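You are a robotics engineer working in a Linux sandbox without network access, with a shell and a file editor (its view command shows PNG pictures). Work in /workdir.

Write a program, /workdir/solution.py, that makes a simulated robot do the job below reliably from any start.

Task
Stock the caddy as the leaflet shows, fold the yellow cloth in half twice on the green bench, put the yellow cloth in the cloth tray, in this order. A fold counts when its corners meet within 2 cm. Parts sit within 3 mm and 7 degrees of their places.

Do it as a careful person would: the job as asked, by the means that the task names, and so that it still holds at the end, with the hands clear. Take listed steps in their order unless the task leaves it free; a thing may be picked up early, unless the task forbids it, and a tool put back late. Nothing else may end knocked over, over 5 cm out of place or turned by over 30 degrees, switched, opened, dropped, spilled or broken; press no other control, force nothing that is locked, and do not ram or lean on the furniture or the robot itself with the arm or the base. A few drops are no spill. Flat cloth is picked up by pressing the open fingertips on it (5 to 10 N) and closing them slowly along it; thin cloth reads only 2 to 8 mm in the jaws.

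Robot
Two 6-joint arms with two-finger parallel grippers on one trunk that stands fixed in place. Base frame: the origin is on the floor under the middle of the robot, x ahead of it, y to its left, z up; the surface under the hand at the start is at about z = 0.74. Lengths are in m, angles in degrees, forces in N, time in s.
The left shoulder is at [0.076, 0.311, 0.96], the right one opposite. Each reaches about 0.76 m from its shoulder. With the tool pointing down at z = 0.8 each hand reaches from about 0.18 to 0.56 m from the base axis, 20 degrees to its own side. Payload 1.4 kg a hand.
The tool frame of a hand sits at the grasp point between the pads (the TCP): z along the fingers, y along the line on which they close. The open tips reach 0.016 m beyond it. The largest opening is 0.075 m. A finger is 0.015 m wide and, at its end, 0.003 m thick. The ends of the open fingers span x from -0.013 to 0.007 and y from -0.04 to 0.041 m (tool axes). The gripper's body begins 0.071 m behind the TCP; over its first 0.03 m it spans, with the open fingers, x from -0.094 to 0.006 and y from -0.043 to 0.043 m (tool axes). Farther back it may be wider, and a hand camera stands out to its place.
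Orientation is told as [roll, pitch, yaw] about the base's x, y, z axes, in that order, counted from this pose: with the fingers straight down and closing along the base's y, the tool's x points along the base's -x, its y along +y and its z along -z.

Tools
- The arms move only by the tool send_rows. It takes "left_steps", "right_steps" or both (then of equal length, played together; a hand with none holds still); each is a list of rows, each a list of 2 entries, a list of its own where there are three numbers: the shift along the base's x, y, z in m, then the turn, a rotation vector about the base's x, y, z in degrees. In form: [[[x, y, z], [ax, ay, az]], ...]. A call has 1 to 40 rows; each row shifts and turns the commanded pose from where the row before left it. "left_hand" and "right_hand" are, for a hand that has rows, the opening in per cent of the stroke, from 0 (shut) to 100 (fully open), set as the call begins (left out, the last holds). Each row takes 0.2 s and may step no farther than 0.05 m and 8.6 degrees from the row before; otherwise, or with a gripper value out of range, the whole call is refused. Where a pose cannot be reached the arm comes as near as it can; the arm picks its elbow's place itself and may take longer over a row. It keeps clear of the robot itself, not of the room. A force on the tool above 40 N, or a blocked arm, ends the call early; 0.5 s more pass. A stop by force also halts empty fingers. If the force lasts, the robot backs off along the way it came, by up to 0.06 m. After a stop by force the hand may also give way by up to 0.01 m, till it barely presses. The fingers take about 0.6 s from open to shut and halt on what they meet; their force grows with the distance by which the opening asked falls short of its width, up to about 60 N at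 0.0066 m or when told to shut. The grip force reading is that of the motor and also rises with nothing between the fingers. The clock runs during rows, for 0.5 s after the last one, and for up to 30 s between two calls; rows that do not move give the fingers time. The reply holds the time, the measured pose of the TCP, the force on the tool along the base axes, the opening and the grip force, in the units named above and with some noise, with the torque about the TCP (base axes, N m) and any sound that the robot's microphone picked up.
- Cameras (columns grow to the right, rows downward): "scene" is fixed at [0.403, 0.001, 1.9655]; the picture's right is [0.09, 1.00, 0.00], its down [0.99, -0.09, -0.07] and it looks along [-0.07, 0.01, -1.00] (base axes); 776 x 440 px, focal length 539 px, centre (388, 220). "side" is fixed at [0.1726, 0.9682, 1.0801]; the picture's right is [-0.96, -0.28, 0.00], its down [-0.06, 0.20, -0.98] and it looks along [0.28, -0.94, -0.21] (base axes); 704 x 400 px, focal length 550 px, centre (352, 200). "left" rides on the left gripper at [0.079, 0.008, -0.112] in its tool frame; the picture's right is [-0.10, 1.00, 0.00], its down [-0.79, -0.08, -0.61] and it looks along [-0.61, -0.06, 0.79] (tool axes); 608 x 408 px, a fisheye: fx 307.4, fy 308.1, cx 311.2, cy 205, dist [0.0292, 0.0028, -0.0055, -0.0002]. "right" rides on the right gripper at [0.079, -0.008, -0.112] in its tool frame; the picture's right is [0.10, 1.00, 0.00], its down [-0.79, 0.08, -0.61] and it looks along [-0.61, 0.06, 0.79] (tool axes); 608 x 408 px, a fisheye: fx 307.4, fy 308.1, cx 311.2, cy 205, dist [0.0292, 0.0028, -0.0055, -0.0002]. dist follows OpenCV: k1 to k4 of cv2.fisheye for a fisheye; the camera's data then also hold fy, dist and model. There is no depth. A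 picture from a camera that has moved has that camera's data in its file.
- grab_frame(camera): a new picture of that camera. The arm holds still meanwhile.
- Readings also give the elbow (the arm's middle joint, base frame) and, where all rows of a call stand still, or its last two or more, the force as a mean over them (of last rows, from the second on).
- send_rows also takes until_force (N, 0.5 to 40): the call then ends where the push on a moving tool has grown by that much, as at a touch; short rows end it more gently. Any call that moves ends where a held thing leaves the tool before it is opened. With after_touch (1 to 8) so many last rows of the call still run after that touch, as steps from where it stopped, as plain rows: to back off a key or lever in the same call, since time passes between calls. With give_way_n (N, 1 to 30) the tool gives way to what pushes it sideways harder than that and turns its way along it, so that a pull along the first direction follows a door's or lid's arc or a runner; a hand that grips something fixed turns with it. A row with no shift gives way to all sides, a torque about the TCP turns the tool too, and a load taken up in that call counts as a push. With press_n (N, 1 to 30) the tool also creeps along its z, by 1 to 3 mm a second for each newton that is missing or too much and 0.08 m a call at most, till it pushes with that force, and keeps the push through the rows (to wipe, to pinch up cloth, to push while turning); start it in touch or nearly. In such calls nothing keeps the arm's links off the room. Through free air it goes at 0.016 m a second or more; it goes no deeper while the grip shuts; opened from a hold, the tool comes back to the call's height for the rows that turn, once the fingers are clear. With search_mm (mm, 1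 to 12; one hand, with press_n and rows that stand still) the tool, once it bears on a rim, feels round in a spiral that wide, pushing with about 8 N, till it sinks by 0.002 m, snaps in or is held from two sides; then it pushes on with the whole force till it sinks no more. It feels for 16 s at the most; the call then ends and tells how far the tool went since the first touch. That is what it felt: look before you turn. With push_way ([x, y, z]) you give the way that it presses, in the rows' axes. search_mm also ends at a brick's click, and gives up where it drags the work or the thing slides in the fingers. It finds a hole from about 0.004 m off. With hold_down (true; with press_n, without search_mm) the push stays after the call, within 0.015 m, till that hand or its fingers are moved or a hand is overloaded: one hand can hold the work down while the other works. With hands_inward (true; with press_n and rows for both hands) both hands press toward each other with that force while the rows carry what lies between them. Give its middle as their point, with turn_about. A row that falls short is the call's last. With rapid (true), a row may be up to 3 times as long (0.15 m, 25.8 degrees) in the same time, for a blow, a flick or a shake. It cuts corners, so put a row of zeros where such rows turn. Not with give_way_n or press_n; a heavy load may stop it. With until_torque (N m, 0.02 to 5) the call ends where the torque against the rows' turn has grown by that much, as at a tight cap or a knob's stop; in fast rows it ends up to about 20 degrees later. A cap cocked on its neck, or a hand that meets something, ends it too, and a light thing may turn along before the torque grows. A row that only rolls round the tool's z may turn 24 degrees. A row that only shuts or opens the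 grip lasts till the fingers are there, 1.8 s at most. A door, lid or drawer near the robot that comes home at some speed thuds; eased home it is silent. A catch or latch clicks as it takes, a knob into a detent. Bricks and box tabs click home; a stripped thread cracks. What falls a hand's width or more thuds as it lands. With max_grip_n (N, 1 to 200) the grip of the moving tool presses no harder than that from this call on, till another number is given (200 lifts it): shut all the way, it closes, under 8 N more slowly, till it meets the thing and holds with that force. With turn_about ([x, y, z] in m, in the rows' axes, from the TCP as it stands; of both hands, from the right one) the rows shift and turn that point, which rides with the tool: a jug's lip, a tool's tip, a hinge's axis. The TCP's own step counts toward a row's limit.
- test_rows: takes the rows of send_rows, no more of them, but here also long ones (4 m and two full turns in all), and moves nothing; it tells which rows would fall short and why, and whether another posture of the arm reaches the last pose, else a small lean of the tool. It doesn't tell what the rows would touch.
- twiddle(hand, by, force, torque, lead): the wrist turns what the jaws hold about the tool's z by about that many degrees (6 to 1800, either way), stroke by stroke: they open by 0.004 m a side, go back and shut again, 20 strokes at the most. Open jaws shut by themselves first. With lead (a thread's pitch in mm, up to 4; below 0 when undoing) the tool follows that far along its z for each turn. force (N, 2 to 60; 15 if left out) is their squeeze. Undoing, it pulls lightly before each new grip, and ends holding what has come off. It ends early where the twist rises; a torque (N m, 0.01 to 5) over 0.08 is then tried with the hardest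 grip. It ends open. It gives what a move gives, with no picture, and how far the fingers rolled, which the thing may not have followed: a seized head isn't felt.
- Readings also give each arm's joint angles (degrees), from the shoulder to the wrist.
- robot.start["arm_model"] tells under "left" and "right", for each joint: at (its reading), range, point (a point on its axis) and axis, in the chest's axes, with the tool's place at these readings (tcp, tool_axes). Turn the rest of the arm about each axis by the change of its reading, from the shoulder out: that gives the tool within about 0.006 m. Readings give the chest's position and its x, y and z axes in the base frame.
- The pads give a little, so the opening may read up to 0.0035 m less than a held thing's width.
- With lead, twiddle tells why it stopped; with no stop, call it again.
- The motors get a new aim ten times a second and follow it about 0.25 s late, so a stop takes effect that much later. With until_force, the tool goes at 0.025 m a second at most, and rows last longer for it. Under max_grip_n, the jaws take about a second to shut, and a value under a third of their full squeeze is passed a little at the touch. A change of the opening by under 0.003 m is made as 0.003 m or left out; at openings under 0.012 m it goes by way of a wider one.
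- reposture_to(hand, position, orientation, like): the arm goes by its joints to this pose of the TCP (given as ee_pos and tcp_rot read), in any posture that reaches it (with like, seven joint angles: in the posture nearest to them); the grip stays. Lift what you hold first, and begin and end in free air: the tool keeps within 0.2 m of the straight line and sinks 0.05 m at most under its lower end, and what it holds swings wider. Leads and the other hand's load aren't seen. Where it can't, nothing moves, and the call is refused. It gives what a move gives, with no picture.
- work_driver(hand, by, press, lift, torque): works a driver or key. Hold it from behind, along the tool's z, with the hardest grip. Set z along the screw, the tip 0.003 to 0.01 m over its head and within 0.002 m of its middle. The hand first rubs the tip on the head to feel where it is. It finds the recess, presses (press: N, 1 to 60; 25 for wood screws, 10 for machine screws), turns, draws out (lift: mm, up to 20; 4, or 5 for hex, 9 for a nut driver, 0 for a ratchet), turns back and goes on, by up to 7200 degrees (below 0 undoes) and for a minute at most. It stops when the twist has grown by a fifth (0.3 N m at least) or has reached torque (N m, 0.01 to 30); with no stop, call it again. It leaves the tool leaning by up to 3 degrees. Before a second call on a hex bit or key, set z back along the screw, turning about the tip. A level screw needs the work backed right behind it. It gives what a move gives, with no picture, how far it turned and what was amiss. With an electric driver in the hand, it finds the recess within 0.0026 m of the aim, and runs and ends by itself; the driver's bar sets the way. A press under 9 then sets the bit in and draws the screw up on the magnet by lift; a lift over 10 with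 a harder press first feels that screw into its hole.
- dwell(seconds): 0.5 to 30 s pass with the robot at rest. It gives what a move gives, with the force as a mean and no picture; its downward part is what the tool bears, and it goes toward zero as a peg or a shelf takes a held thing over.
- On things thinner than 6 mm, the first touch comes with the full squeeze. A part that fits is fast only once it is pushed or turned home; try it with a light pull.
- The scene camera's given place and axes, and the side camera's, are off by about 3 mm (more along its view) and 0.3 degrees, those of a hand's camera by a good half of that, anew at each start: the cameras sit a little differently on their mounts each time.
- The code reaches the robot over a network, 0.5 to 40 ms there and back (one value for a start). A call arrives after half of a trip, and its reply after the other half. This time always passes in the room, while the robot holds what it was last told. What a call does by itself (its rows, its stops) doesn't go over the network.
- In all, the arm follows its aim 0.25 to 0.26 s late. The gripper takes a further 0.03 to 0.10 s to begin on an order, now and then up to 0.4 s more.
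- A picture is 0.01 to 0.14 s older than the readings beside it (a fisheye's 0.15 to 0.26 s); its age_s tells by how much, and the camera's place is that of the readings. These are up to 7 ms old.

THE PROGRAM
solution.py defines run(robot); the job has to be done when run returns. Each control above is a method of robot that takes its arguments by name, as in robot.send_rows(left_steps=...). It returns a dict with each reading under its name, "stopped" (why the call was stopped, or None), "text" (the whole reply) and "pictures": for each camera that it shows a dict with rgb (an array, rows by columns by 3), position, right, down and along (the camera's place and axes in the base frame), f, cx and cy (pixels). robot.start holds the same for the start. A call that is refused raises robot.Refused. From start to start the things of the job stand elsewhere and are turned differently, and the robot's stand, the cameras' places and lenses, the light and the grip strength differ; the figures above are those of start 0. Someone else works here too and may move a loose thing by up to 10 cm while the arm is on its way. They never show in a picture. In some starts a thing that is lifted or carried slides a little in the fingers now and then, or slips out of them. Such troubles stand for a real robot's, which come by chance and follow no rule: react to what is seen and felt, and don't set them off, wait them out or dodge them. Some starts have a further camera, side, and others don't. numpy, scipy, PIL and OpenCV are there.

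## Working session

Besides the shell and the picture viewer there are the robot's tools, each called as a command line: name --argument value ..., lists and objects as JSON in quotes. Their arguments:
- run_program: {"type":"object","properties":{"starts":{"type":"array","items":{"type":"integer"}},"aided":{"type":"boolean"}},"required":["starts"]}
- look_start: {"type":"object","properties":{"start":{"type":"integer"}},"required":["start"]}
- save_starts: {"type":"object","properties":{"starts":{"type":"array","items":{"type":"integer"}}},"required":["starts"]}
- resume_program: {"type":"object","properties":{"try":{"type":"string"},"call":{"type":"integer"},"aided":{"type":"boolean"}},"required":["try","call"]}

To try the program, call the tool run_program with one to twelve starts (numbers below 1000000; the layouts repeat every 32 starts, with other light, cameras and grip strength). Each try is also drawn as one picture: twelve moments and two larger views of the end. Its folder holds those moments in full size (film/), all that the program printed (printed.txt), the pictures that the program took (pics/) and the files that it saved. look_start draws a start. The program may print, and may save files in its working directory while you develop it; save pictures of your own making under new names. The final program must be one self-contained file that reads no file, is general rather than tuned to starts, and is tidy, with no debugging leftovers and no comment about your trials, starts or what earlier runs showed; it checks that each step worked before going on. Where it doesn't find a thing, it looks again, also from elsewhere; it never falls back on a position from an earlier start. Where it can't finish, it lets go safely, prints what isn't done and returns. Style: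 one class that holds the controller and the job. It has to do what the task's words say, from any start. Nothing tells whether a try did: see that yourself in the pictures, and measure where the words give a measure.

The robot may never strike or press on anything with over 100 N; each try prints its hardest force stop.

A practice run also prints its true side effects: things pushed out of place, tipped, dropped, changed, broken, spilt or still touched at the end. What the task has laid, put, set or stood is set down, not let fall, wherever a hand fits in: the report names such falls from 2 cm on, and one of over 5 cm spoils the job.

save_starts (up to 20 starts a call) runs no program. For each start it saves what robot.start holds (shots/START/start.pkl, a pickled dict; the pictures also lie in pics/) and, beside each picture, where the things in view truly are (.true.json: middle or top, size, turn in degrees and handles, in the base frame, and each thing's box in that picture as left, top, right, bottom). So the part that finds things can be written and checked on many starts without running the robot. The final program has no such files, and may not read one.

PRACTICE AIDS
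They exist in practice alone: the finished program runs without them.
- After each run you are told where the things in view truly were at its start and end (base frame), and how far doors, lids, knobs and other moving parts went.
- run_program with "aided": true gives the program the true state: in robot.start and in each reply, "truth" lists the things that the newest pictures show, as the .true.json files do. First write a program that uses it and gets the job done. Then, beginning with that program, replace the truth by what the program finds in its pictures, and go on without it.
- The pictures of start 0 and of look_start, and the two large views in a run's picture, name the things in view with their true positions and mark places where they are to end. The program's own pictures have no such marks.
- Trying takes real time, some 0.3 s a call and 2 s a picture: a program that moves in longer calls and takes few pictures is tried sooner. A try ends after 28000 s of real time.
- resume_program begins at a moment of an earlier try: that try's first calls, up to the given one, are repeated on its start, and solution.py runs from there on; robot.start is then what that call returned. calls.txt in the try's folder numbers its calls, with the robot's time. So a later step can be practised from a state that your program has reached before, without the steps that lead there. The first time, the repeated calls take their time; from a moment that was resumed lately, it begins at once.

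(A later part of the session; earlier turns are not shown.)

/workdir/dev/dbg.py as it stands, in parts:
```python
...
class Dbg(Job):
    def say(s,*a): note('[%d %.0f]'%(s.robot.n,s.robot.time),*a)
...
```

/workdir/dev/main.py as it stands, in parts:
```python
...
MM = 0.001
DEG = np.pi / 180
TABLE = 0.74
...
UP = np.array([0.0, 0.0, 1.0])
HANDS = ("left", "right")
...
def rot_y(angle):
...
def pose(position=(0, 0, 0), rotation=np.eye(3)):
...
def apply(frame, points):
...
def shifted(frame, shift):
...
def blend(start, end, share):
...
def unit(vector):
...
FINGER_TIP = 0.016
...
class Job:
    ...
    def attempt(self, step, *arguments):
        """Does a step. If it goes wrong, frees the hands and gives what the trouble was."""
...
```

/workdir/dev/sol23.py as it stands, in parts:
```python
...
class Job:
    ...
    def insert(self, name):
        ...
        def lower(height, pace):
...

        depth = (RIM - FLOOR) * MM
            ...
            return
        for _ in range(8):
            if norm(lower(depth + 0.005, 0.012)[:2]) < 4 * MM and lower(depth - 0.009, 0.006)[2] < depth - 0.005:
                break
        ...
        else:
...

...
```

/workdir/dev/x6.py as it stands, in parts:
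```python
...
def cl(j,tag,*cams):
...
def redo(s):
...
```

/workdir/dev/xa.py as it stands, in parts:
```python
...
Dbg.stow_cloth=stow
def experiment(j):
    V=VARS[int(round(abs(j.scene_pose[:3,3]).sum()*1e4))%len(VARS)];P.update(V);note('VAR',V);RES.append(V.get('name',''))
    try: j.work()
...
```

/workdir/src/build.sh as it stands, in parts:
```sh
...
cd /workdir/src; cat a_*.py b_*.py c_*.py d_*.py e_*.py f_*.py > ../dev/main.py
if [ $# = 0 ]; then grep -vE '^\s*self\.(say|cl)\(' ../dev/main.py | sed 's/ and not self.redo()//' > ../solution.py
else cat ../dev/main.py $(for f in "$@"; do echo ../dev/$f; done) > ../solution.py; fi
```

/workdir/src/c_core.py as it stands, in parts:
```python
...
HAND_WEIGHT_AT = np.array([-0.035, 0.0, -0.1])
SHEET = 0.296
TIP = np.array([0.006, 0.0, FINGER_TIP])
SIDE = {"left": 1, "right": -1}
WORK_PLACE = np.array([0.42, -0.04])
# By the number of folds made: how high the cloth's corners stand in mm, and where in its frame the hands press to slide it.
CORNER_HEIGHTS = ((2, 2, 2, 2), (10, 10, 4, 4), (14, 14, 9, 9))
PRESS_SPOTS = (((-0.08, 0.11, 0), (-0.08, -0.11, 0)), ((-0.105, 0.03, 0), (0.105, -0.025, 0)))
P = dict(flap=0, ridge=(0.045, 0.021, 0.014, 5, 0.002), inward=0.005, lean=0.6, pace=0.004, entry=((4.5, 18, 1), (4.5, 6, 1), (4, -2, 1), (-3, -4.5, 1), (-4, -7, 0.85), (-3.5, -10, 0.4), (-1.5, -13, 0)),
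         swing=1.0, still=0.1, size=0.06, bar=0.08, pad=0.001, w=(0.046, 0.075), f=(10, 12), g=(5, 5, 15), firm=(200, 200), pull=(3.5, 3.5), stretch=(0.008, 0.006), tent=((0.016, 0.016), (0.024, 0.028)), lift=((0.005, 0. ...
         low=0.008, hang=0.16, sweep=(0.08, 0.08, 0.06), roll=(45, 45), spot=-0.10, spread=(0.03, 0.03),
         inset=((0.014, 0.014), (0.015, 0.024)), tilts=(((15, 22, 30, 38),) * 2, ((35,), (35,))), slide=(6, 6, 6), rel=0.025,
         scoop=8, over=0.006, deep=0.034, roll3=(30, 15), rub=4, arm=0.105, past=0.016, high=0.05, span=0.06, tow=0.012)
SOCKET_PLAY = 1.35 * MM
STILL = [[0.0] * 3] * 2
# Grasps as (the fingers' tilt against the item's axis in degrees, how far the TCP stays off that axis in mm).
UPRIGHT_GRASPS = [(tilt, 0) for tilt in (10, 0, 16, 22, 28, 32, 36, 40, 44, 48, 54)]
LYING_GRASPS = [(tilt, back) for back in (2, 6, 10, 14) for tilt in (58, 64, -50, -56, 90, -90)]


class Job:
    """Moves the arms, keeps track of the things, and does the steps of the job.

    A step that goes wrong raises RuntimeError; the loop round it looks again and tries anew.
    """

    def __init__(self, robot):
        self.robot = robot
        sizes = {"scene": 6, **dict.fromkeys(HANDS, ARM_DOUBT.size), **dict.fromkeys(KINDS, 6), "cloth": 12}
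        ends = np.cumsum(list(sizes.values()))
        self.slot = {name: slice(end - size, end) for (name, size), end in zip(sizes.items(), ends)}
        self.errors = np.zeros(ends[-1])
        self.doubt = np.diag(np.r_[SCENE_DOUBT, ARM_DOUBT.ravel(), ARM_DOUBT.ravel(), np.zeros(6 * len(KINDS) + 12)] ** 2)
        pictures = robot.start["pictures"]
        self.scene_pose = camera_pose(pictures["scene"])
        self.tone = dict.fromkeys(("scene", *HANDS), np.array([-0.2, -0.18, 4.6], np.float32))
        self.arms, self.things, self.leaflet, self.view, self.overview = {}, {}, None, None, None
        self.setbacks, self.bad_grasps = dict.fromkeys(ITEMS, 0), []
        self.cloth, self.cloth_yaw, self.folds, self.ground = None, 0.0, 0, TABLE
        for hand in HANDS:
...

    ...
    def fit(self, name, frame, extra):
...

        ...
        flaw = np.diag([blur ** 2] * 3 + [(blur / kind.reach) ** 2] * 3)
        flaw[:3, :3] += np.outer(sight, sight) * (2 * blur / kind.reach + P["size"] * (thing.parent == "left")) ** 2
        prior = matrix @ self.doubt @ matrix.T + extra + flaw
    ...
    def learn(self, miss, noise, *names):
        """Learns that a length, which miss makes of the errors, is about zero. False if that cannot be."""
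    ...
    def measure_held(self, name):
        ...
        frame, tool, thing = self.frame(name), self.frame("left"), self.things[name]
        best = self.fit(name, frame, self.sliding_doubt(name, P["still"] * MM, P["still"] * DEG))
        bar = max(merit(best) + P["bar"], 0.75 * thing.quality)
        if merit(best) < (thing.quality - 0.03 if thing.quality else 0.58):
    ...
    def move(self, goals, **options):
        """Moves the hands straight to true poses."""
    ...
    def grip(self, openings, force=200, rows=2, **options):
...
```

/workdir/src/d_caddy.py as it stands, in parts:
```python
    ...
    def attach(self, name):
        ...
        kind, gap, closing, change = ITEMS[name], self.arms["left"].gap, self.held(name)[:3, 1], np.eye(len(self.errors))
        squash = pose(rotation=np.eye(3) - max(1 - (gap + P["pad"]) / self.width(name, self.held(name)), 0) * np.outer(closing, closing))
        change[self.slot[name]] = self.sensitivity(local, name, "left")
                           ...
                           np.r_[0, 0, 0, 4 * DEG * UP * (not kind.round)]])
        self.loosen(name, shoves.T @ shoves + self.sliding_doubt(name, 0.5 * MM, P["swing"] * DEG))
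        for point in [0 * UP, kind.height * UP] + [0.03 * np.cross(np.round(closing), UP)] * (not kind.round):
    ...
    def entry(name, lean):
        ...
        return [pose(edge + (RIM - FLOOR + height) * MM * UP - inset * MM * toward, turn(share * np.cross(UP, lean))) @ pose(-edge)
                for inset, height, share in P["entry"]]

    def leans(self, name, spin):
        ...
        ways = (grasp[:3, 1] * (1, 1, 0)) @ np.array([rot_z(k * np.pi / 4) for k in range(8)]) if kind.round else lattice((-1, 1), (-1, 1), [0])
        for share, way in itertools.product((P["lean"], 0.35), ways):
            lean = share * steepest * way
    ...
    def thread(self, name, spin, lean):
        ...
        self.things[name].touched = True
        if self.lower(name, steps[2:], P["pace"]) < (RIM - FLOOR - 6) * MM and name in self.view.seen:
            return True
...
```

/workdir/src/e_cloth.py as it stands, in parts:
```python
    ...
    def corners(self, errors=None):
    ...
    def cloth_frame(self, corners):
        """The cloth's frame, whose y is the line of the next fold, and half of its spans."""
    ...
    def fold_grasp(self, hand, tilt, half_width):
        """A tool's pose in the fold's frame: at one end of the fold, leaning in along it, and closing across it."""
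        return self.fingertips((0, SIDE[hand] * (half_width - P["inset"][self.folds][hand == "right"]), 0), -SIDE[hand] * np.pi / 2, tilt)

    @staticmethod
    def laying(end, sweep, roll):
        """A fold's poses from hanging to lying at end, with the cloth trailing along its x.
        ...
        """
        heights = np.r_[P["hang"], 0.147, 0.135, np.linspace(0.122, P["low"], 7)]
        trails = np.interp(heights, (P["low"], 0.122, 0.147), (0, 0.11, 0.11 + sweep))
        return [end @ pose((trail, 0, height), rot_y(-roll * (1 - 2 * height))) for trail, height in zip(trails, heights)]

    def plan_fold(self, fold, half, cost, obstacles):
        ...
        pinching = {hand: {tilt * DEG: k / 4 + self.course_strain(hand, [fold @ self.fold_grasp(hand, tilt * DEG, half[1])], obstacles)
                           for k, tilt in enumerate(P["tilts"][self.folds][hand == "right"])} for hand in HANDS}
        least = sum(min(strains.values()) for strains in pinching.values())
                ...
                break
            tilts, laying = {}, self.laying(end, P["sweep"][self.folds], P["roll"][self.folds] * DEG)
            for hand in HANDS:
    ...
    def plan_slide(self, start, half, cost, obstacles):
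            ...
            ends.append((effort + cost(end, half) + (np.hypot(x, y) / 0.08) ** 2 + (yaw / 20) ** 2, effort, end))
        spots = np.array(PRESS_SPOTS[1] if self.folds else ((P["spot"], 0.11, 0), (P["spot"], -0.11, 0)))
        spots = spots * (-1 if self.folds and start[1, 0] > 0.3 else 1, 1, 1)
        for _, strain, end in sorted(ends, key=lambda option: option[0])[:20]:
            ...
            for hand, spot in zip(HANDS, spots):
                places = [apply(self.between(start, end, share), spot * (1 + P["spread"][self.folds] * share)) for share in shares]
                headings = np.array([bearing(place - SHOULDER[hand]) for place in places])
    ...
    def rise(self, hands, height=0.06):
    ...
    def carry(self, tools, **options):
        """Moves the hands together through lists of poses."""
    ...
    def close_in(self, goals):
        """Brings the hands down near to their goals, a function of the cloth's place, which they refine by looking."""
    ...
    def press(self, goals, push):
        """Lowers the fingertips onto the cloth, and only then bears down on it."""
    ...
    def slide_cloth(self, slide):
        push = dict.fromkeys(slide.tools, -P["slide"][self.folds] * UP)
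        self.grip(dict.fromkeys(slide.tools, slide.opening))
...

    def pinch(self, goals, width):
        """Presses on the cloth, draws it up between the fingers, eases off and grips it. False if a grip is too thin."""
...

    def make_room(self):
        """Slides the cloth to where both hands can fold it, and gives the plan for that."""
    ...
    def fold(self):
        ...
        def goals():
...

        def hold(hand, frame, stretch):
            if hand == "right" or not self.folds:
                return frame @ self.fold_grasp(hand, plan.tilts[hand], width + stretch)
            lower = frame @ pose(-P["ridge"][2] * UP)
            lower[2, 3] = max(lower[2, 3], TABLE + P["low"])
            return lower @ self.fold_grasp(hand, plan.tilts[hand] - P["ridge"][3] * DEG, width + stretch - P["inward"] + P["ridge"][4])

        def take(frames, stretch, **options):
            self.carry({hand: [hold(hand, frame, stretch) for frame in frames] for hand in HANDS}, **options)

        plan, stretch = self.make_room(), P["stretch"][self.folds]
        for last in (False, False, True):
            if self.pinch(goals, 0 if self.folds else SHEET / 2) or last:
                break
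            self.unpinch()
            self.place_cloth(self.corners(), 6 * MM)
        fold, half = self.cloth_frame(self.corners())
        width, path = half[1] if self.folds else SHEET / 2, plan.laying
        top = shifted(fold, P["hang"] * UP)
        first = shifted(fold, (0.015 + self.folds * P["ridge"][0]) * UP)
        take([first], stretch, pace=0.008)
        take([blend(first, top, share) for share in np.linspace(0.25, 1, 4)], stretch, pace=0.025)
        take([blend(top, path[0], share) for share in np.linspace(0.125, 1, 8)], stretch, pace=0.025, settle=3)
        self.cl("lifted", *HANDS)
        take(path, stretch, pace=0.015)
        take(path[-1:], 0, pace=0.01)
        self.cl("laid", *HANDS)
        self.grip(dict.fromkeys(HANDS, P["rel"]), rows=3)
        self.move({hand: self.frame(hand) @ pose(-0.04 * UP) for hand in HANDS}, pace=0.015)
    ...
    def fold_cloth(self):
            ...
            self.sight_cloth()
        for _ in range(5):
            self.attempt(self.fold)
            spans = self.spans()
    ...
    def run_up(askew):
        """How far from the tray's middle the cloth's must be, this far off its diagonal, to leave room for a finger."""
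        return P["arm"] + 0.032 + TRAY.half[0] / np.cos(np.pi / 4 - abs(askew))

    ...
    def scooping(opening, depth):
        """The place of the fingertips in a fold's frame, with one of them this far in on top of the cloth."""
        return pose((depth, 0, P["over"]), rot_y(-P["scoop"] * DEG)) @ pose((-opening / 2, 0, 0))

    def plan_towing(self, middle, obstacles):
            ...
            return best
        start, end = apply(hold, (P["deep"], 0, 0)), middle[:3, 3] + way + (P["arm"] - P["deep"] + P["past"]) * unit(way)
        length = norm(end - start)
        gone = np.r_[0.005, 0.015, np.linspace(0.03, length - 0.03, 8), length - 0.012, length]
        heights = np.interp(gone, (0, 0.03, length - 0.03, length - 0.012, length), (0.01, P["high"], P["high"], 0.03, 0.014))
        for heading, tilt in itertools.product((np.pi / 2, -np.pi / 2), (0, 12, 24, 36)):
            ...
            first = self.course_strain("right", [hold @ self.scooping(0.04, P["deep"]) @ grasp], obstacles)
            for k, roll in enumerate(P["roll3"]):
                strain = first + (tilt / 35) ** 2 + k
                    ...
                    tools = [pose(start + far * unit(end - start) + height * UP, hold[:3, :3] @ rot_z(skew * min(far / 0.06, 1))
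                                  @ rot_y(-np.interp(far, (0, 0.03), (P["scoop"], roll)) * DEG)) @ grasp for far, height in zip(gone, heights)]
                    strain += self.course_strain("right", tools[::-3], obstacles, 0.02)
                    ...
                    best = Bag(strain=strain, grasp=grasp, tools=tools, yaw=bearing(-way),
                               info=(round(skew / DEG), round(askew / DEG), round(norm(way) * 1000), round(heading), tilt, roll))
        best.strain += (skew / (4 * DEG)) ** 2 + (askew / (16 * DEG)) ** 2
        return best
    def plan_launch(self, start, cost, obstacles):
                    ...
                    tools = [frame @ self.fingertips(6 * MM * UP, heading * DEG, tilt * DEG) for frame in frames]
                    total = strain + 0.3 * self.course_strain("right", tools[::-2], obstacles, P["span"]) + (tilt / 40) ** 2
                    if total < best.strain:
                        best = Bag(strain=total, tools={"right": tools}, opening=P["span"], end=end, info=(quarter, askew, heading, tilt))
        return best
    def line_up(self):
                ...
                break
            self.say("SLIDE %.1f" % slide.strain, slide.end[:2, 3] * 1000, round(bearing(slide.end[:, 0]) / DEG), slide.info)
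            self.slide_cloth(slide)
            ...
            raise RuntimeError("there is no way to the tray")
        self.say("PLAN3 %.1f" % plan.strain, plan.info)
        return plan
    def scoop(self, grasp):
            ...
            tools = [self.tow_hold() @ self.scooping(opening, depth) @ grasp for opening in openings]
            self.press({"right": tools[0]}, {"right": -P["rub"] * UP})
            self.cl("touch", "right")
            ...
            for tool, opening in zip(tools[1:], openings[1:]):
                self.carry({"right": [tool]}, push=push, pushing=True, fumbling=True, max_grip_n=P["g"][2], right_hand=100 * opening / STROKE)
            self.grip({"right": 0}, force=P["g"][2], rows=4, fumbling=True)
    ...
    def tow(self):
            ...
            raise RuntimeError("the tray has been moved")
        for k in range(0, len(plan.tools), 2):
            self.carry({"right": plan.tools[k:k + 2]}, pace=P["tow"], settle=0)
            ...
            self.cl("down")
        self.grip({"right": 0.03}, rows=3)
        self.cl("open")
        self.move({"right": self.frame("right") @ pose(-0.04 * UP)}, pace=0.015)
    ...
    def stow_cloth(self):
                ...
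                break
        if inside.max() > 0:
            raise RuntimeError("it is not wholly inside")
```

```bash
cd /workdir/src; cat > /tmp/ed.py <<'E'
import re
def sub(f,pairs):
    s=open(f).read()
    for a,b in pairs:
        assert a in s,(f,a)
        s=s.replace(a,b)
    open(f,'w').write(s)
s=open('c_core.py').read()
i,j=s.index('SHEET = 0.296'),s.index('class Job:')
s=s[:i]+'''TIP = np.array([0.006, 0.0, FINGER_TIP])
STILL = [[0.0] * 3] * 2

SOCKET_PLAY = 1.35 * MM
# Grasps as (the fingers' tilt against the item's axis in degrees, how far the TCP stays off that axis in mm).
UPRIGHT_GRASPS = [(tilt, 0) for tilt in (10, 0, 16, 22, 28, 32, 36, 40, 44, 48, 54)]
LYING_GRASPS = [(tilt, back) for back in (2, 6, 10, 14) for tilt in (58, 64, -50, -56, 90, -90)]
# The way of an item's low edge into its socket, as (mm short of the wall, mm above the rim, share of the lean left).
ENTRY = ((4.5, 18, 1), (4.5, 6, 1), (4, -2, 1), (-3, -4.5, 1), (-4, -7, 0.85), (-3.5, -10, 0.4), (-1.5, -13, 0))

SHEET = 0.296
SIDE = {"left": 1, "right": -1}
WORK_PLACE = np.array([0.42, -0.04])
# By the number of folds made: how high the cloth's corners stand in mm, and where in its frame the hands press to slide it.
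CORNER_HEIGHTS = ((2, 2, 2, 2), (10, 10, 4, 4), (14, 14, 9, 9))
PRESS_SPOTS = (((-0.1, 0.11, 0), (-0.1, -0.11, 0)), ((-0.105, 0.03, 0), (0.105, -0.025, 0)))
# The pinch for each fold, with pairs for the left and the right hand: how far in from the edge and at which tilts the
# fingers press, how hard, to which opening they draw the cloth up, to which height they then ease off, what the jaws
# read with all layers between them, and by how much the hands stretch the fold.
PINCHES = (Bag(inset=(0.014, 0.014), tilts=(15, 22, 30, 38), push=10, drawn=(0.016, 0.016), eased=(0.005, 0.005),
               gaps=(0.8 * MM, 9 * MM), stretch=0.008),
           Bag(inset=(0.015, 0.024), tilts=(35,), push=12, drawn=(0.024, 0.025), eased=(0.012, 0.006),
               gaps=(2.45 * MM, 7 * MM), stretch=0.003))
PINCH_OPENING, GATHER_OPENING, GENTLE_GRIP = 0.046, 0.06, 5
# The doubled cloth's ridge: how high the right hand lifts it; how high, how much farther in and how much deeper the left one takes it.
RIDGE = Bag(lift=0.028, clamp=0.012, inward=0.005, deeper=0.01)
HANGING, LYING = 0.16, 0.008
# Towing: from the folded corner to the cloth's middle and to the finger on top; the height of the tow; how far past
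# the tray's middle and to the left it ends, as the cloth lags and swings.
TOW = Bag(arm=0.105, depth=0.034, height=0.05, past=0.011, left=0.007)
SCOOP_ROLL = 8 * DEG


'''+s[j:]
open('c_core.py','w').write(s)
sub('c_core.py',[('P["size"]','0.06'),('P["still"]','0.1'),('P["bar"]','0.08'),
 ('self.cloth, self.cloth_yaw, self.folds, self.ground = None, 0.0, 0, TABLE','self.cloth, self.cloth_yaw, self.folds, self.bad_pinches, self.ground = None, 0.0, 0, 0, TABLE')])
sub('d_caddy.py',[('P["pad"]','MM'),('P["swing"] * DEG','DEG'),('P["entry"]','ENTRY'),('P["lean"]','0.6'),('P["pace"]','0.004')])
s=open('e_cloth.py').read()
i,j=s.index('    def pinch(self'),s.index('    def make_room')
s=s[:i]+'''    def set_tips(self, heights, **options):
        """Takes the fingertips straight up or down to these heights above the bench."""
        self.move({hand: shifted(self.frame(hand), (TABLE + height - apply(self.frame(hand), TIP)[2]) * UP)
                   for hand, height in zip(HANDS, heights)}, settle=2, **options)

    def draw_up(self, goals):
        """Presses both hands on the cloth, pulls it taut, draws it up between the fingers and eases off. Gives their poses."""
        pinch = PINCHES[self.folds]
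        self.grip(dict.fromkeys(HANDS, PINCH_OPENING))
        self.close_in(goals)
        tools, down = goals(), dict.fromkeys(HANDS, -pinch.push * UP)
        self.press(tools, down)
        frame, half = self.cloth_frame(self.corners())
        slack = 0 if self.folds else max(SHEET / 2 - half[1], 0)
        tools = {hand: shifted(tools[hand], SIDE[hand] * slack * frame[:3, 1]) for hand in HANDS}
        self.move(tools, push={hand: down[hand] + SIDE[hand] * 3.5 * frame[:3, 1] for hand in HANDS}, pace=0.006)
        self.cl("touch")
        for hand in HANDS:
            self.learn(lambda errors: apply(self.frame(hand, errors), TIP)[2] - TABLE - (1.1 + 1.5 * self.folds) * MM, MM, hand)
        self.grip(dict(zip(HANDS, pinch.drawn)), force=GENTLE_GRIP, rows=12, fumbling=True)
        self.cl("tent")
        self.set_tips(pinch.eased, fumbling=True)
        self.cl("eased")
        return tools

    def pinch(self, goals):
        """Pinches the cloth with both hands. False if the jaws do not read all its layers.

        At the doubled cloth's open edge only the top layer would follow the fingers. So the right
        hand, at the closed edge, first lifts both layers into a ridge, and the left one closes on that.
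        """
        tools, closing = self.draw_up(goals), HANDS
        if self.folds:
            across, closing = self.cloth_frame(self.corners())[0][:3, 1], ["left"]
            self.grip({"left": GATHER_OPENING, "right": 0}, force=GENTLE_GRIP, rows=5, fumbling=True)
            self.grip({"right": 0}, fumbling=True)
            self.move({"left": shifted(tools["left"], RIDGE.clamp * UP - RIDGE.inward * across),
                       "right": shifted(tools["right"], RIDGE.lift * UP)}, pace=0.012, fumbling=True)
            self.cl("arch", "left")
        self.grip(dict.fromkeys(closing, 0), force=GENTLE_GRIP, rows=5, fumbling=True)
        self.cl("soft")
        self.grip(dict.fromkeys(HANDS, 0), fumbling=True)
        self.say("PINCH", *["%s soft 0 firm %.1f %s" % (hand, self.arms[hand].gap * 1000, self.arms[hand].force) for hand in HANDS])
        self.cl("pinched", *HANDS)
        least, most = PINCHES[self.folds].gaps
        return all(least < self.arms[hand].gap < most for hand in HANDS) and not self.redo()

    def unpinch(self):
        """Undoes a pinch: the fingers press again and smooth the cloth out as they open."""
        pinch = PINCHES[self.folds]
        self.set_tips([pinch.eased[1]] * 2, pace=0.012, fumbling=True)
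        self.grip(dict(zip(HANDS, pinch.drawn)), rows=3)
        self.set_tips((0, 0), push=dict.fromkeys(HANDS, -pinch.push / 2 * UP))
        self.grip(dict.fromkeys(HANDS, GATHER_OPENING if self.folds else PINCH_OPENING + 4 * MM), rows=4)
        self.rise(HANDS, 0.05)
        self.cl("undone", *HANDS)

'''+s[j:]
i,j=s.index('        def hold(hand, frame, stretch)'),s.index('        self.cl("lifted"')
s=s[:i]+'''        def hold(hand, frame, stretch):
            if hand == "left" and self.folds:
                frame, stretch = frame @ pose(-RIDGE.deeper * UP), stretch - RIDGE.inward
                frame[2, 3] = max(frame[2, 3], TABLE + LYING)
            return frame @ self.fold_grasp(hand, plan.tilts[hand], width + stretch)

        def take(frames, stretch=PINCHES[self.folds].stretch, **options):
            self.carry({hand: [hold(hand, frame, stretch) for frame in frames] for hand in HANDS}, **options)

        plan = self.make_room()
        if not self.pinch(goals) and self.bad_pinches < 3:
            self.bad_pinches += 1
            self.unpinch()
            raise RuntimeError("the fingers did not get all layers of the cloth")
        fold, half = self.cloth_frame(self.corners())
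        width, path = half[1] if self.folds else SHEET / 2, plan.laying
        first, top = shifted(fold, (0.015 + self.folds * RIDGE.lift) * UP), shifted(fold, HANGING * UP)
        take([first], pace=0.008)
        take([blend(first, top, share) for share in np.linspace(0.25, 1, 4)], pace=0.025)
        take([blend(top, path[0], share) for share in np.linspace(0.125, 1, 8)], pace=0.025, settle=3)
'''+s[j:]
i,j=s.index('        for k in range(0, len(plan.tools), 2):'),s.index('        self.grip({"right": 0.03}, rows=3)\n        self.cl("open")')
s=s[:i]+'        self.carry({"right": plan.tools}, pace=0.012)\n'+s[j:]
open('e_cloth.py','w').write(s)
sub('e_cloth.py',[('take(path, stretch, pace=0.015)','take(path, pace=0.015)'),('P["rel"]','0.025'),
 ('P["inset"][self.folds][hand == "right"]','PINCHES[self.folds].inset[hand == "right"]'),
 ('def laying(end, sweep, roll)','def laying(end)'),('P["hang"]','HANGING'),('P["low"]','LYING'),('(0, 0.11, 0.11 + sweep)','(0, 0.11, 0.19)'),('rot_y(-roll * (1 - 2 * height))','rot_y(-45 * DEG * (1 - 2 * height))'),
 ('P["tilts"][self.folds][hand == "right"]','PINCHES[self.folds].tilts'),('self.laying(end, P["sweep"][self.folds], P["roll"][self.folds] * DEG)','self.laying(end)'),
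 ('''        spots = np.array(PRESS_SPOTS[1] if self.folds else ((P["spot"], 0.11, 0), (P["spot"], -0.11, 0)))
        spots = spots * (''','''        spots = np.array(PRESS_SPOTS[self.folds]) * ('''),('P["spread"][self.folds]','0.03'),('P["slide"][self.folds]','6'),
 ('P["arm"]','TOW.arm'),('P["over"]','0.006'),('rot_y(-P["scoop"] * DEG)','rot_y(-SCOOP_ROLL)'),('P["deep"]','TOW.depth'),
 ('''        start, end = apply(hold, (TOW.depth, 0, 0)), middle[:3, 3] + way + (TOW.arm - TOW.depth + P["past"]) * unit(way)
''','''        start = apply(hold, (TOW.depth, 0, 0))
        end = middle[:3, 3] + way + (TOW.arm - TOW.depth + TOW.past) * unit(way) + TOW.left * np.cross(UP, unit(way))
'''),('P["high"]','TOW.height'),('enumerate(P["roll3"])','enumerate((30 * DEG, 15 * DEG))'),('(P["scoop"], roll)) * DEG))','(SCOOP_ROLL, roll))))'),
 (''',
                               info=(round(skew / DEG), round(askew / DEG), round(norm(way) * 1000), round(heading), tilt, roll))''',''')
                    self.say_info = (round(skew / DEG), round(askew / DEG), round(norm(way) * 1000), round(heading), tilt, round(roll / DEG))'''),
 (', info=(quarter, askew, heading, tilt))',')'),(', slide.info)',')'),('plan.info','self.say_info'),('P["span"]','GATHER_OPENING'),('P["rub"]','4'),('P["g"][2]','15'),
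 ('for _ in range(5):\n            self.attempt(self.fold)','for _ in range(8):\n            self.attempt(self.fold)'),
 ('if inside.max() > 0:','if inside.max() > 0.015:')])
E
python /tmp/ed.py; grep -n 'P\[' *.py; sed -i 's/self\\.(say|cl)\\(/self\\.(say\\(|cl\\(|say_info)/' build.sh; cat build.sh
cd ../dev; cat > v_.py <<'E'
VARS=[dict(name='A')]
E
python - <<'E'
s=open('/workdir/dev/x6.py').read()
s=s.replace("def experiment(j):","def experiment_(j):")
s="P=dict(redo=0)\n"+s
open('/workdir/dev/x6.py','w').write(s)
s=open('/workdir/dev/xa.py').read()
s=s.replace("P.update(V);","P.update(V);exec(V.get('do',''),globals());")
open('/workdir/dev/xa.py','w').write(s)
E
cd ../src; ./build.sh dbg.py x6.py xa.py v_.py; cd ../dev; time OMP_NUM_THREADS=1 timeout 500 python fake.py 29; tail -3 /tmp/log.txt | cut -c1-200
```

```text
#!/bin/bash
cd /workdir/src; cat a_*.py b_*.py c_*.py d_*.py e_*.py f_*.py > ../dev/main.py
if [ $# = 0 ]; then grep -vE '^\s*self\.(say\(|cl\(|say_info)' ../dev/main.py | sed 's/ and not self.redo()//' > ../solution.py
else cat ../dev/main.py $(for f in "$@"; do echo ../dev/$f; done) > ../solution.py; fi
A SOCK tis 275 z-10 t0 dro 240 z-10 t0 air 304 z-10 t0 fin 310 z-10 t0 swa 162 z-10 t0 ins 249 z-10 t0 FOLD2 408 LAUNCH 408 TRAY 408 t387
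PRINT Done: put the cloth in its tray.
    TEXT send_rows None ['']
RES A SOCK tis 275 z-10 t0 dro 240 z-10 t0 air 304 z-10 t0 fin 310 z-10 t0 swa 162 z-10 t0 ins 249 z-10 t0 FOLD2 408 LAUNCH 408 TRAY 408
real	0m8.375s
user	0m8.245s
sys	0m0.096s
```

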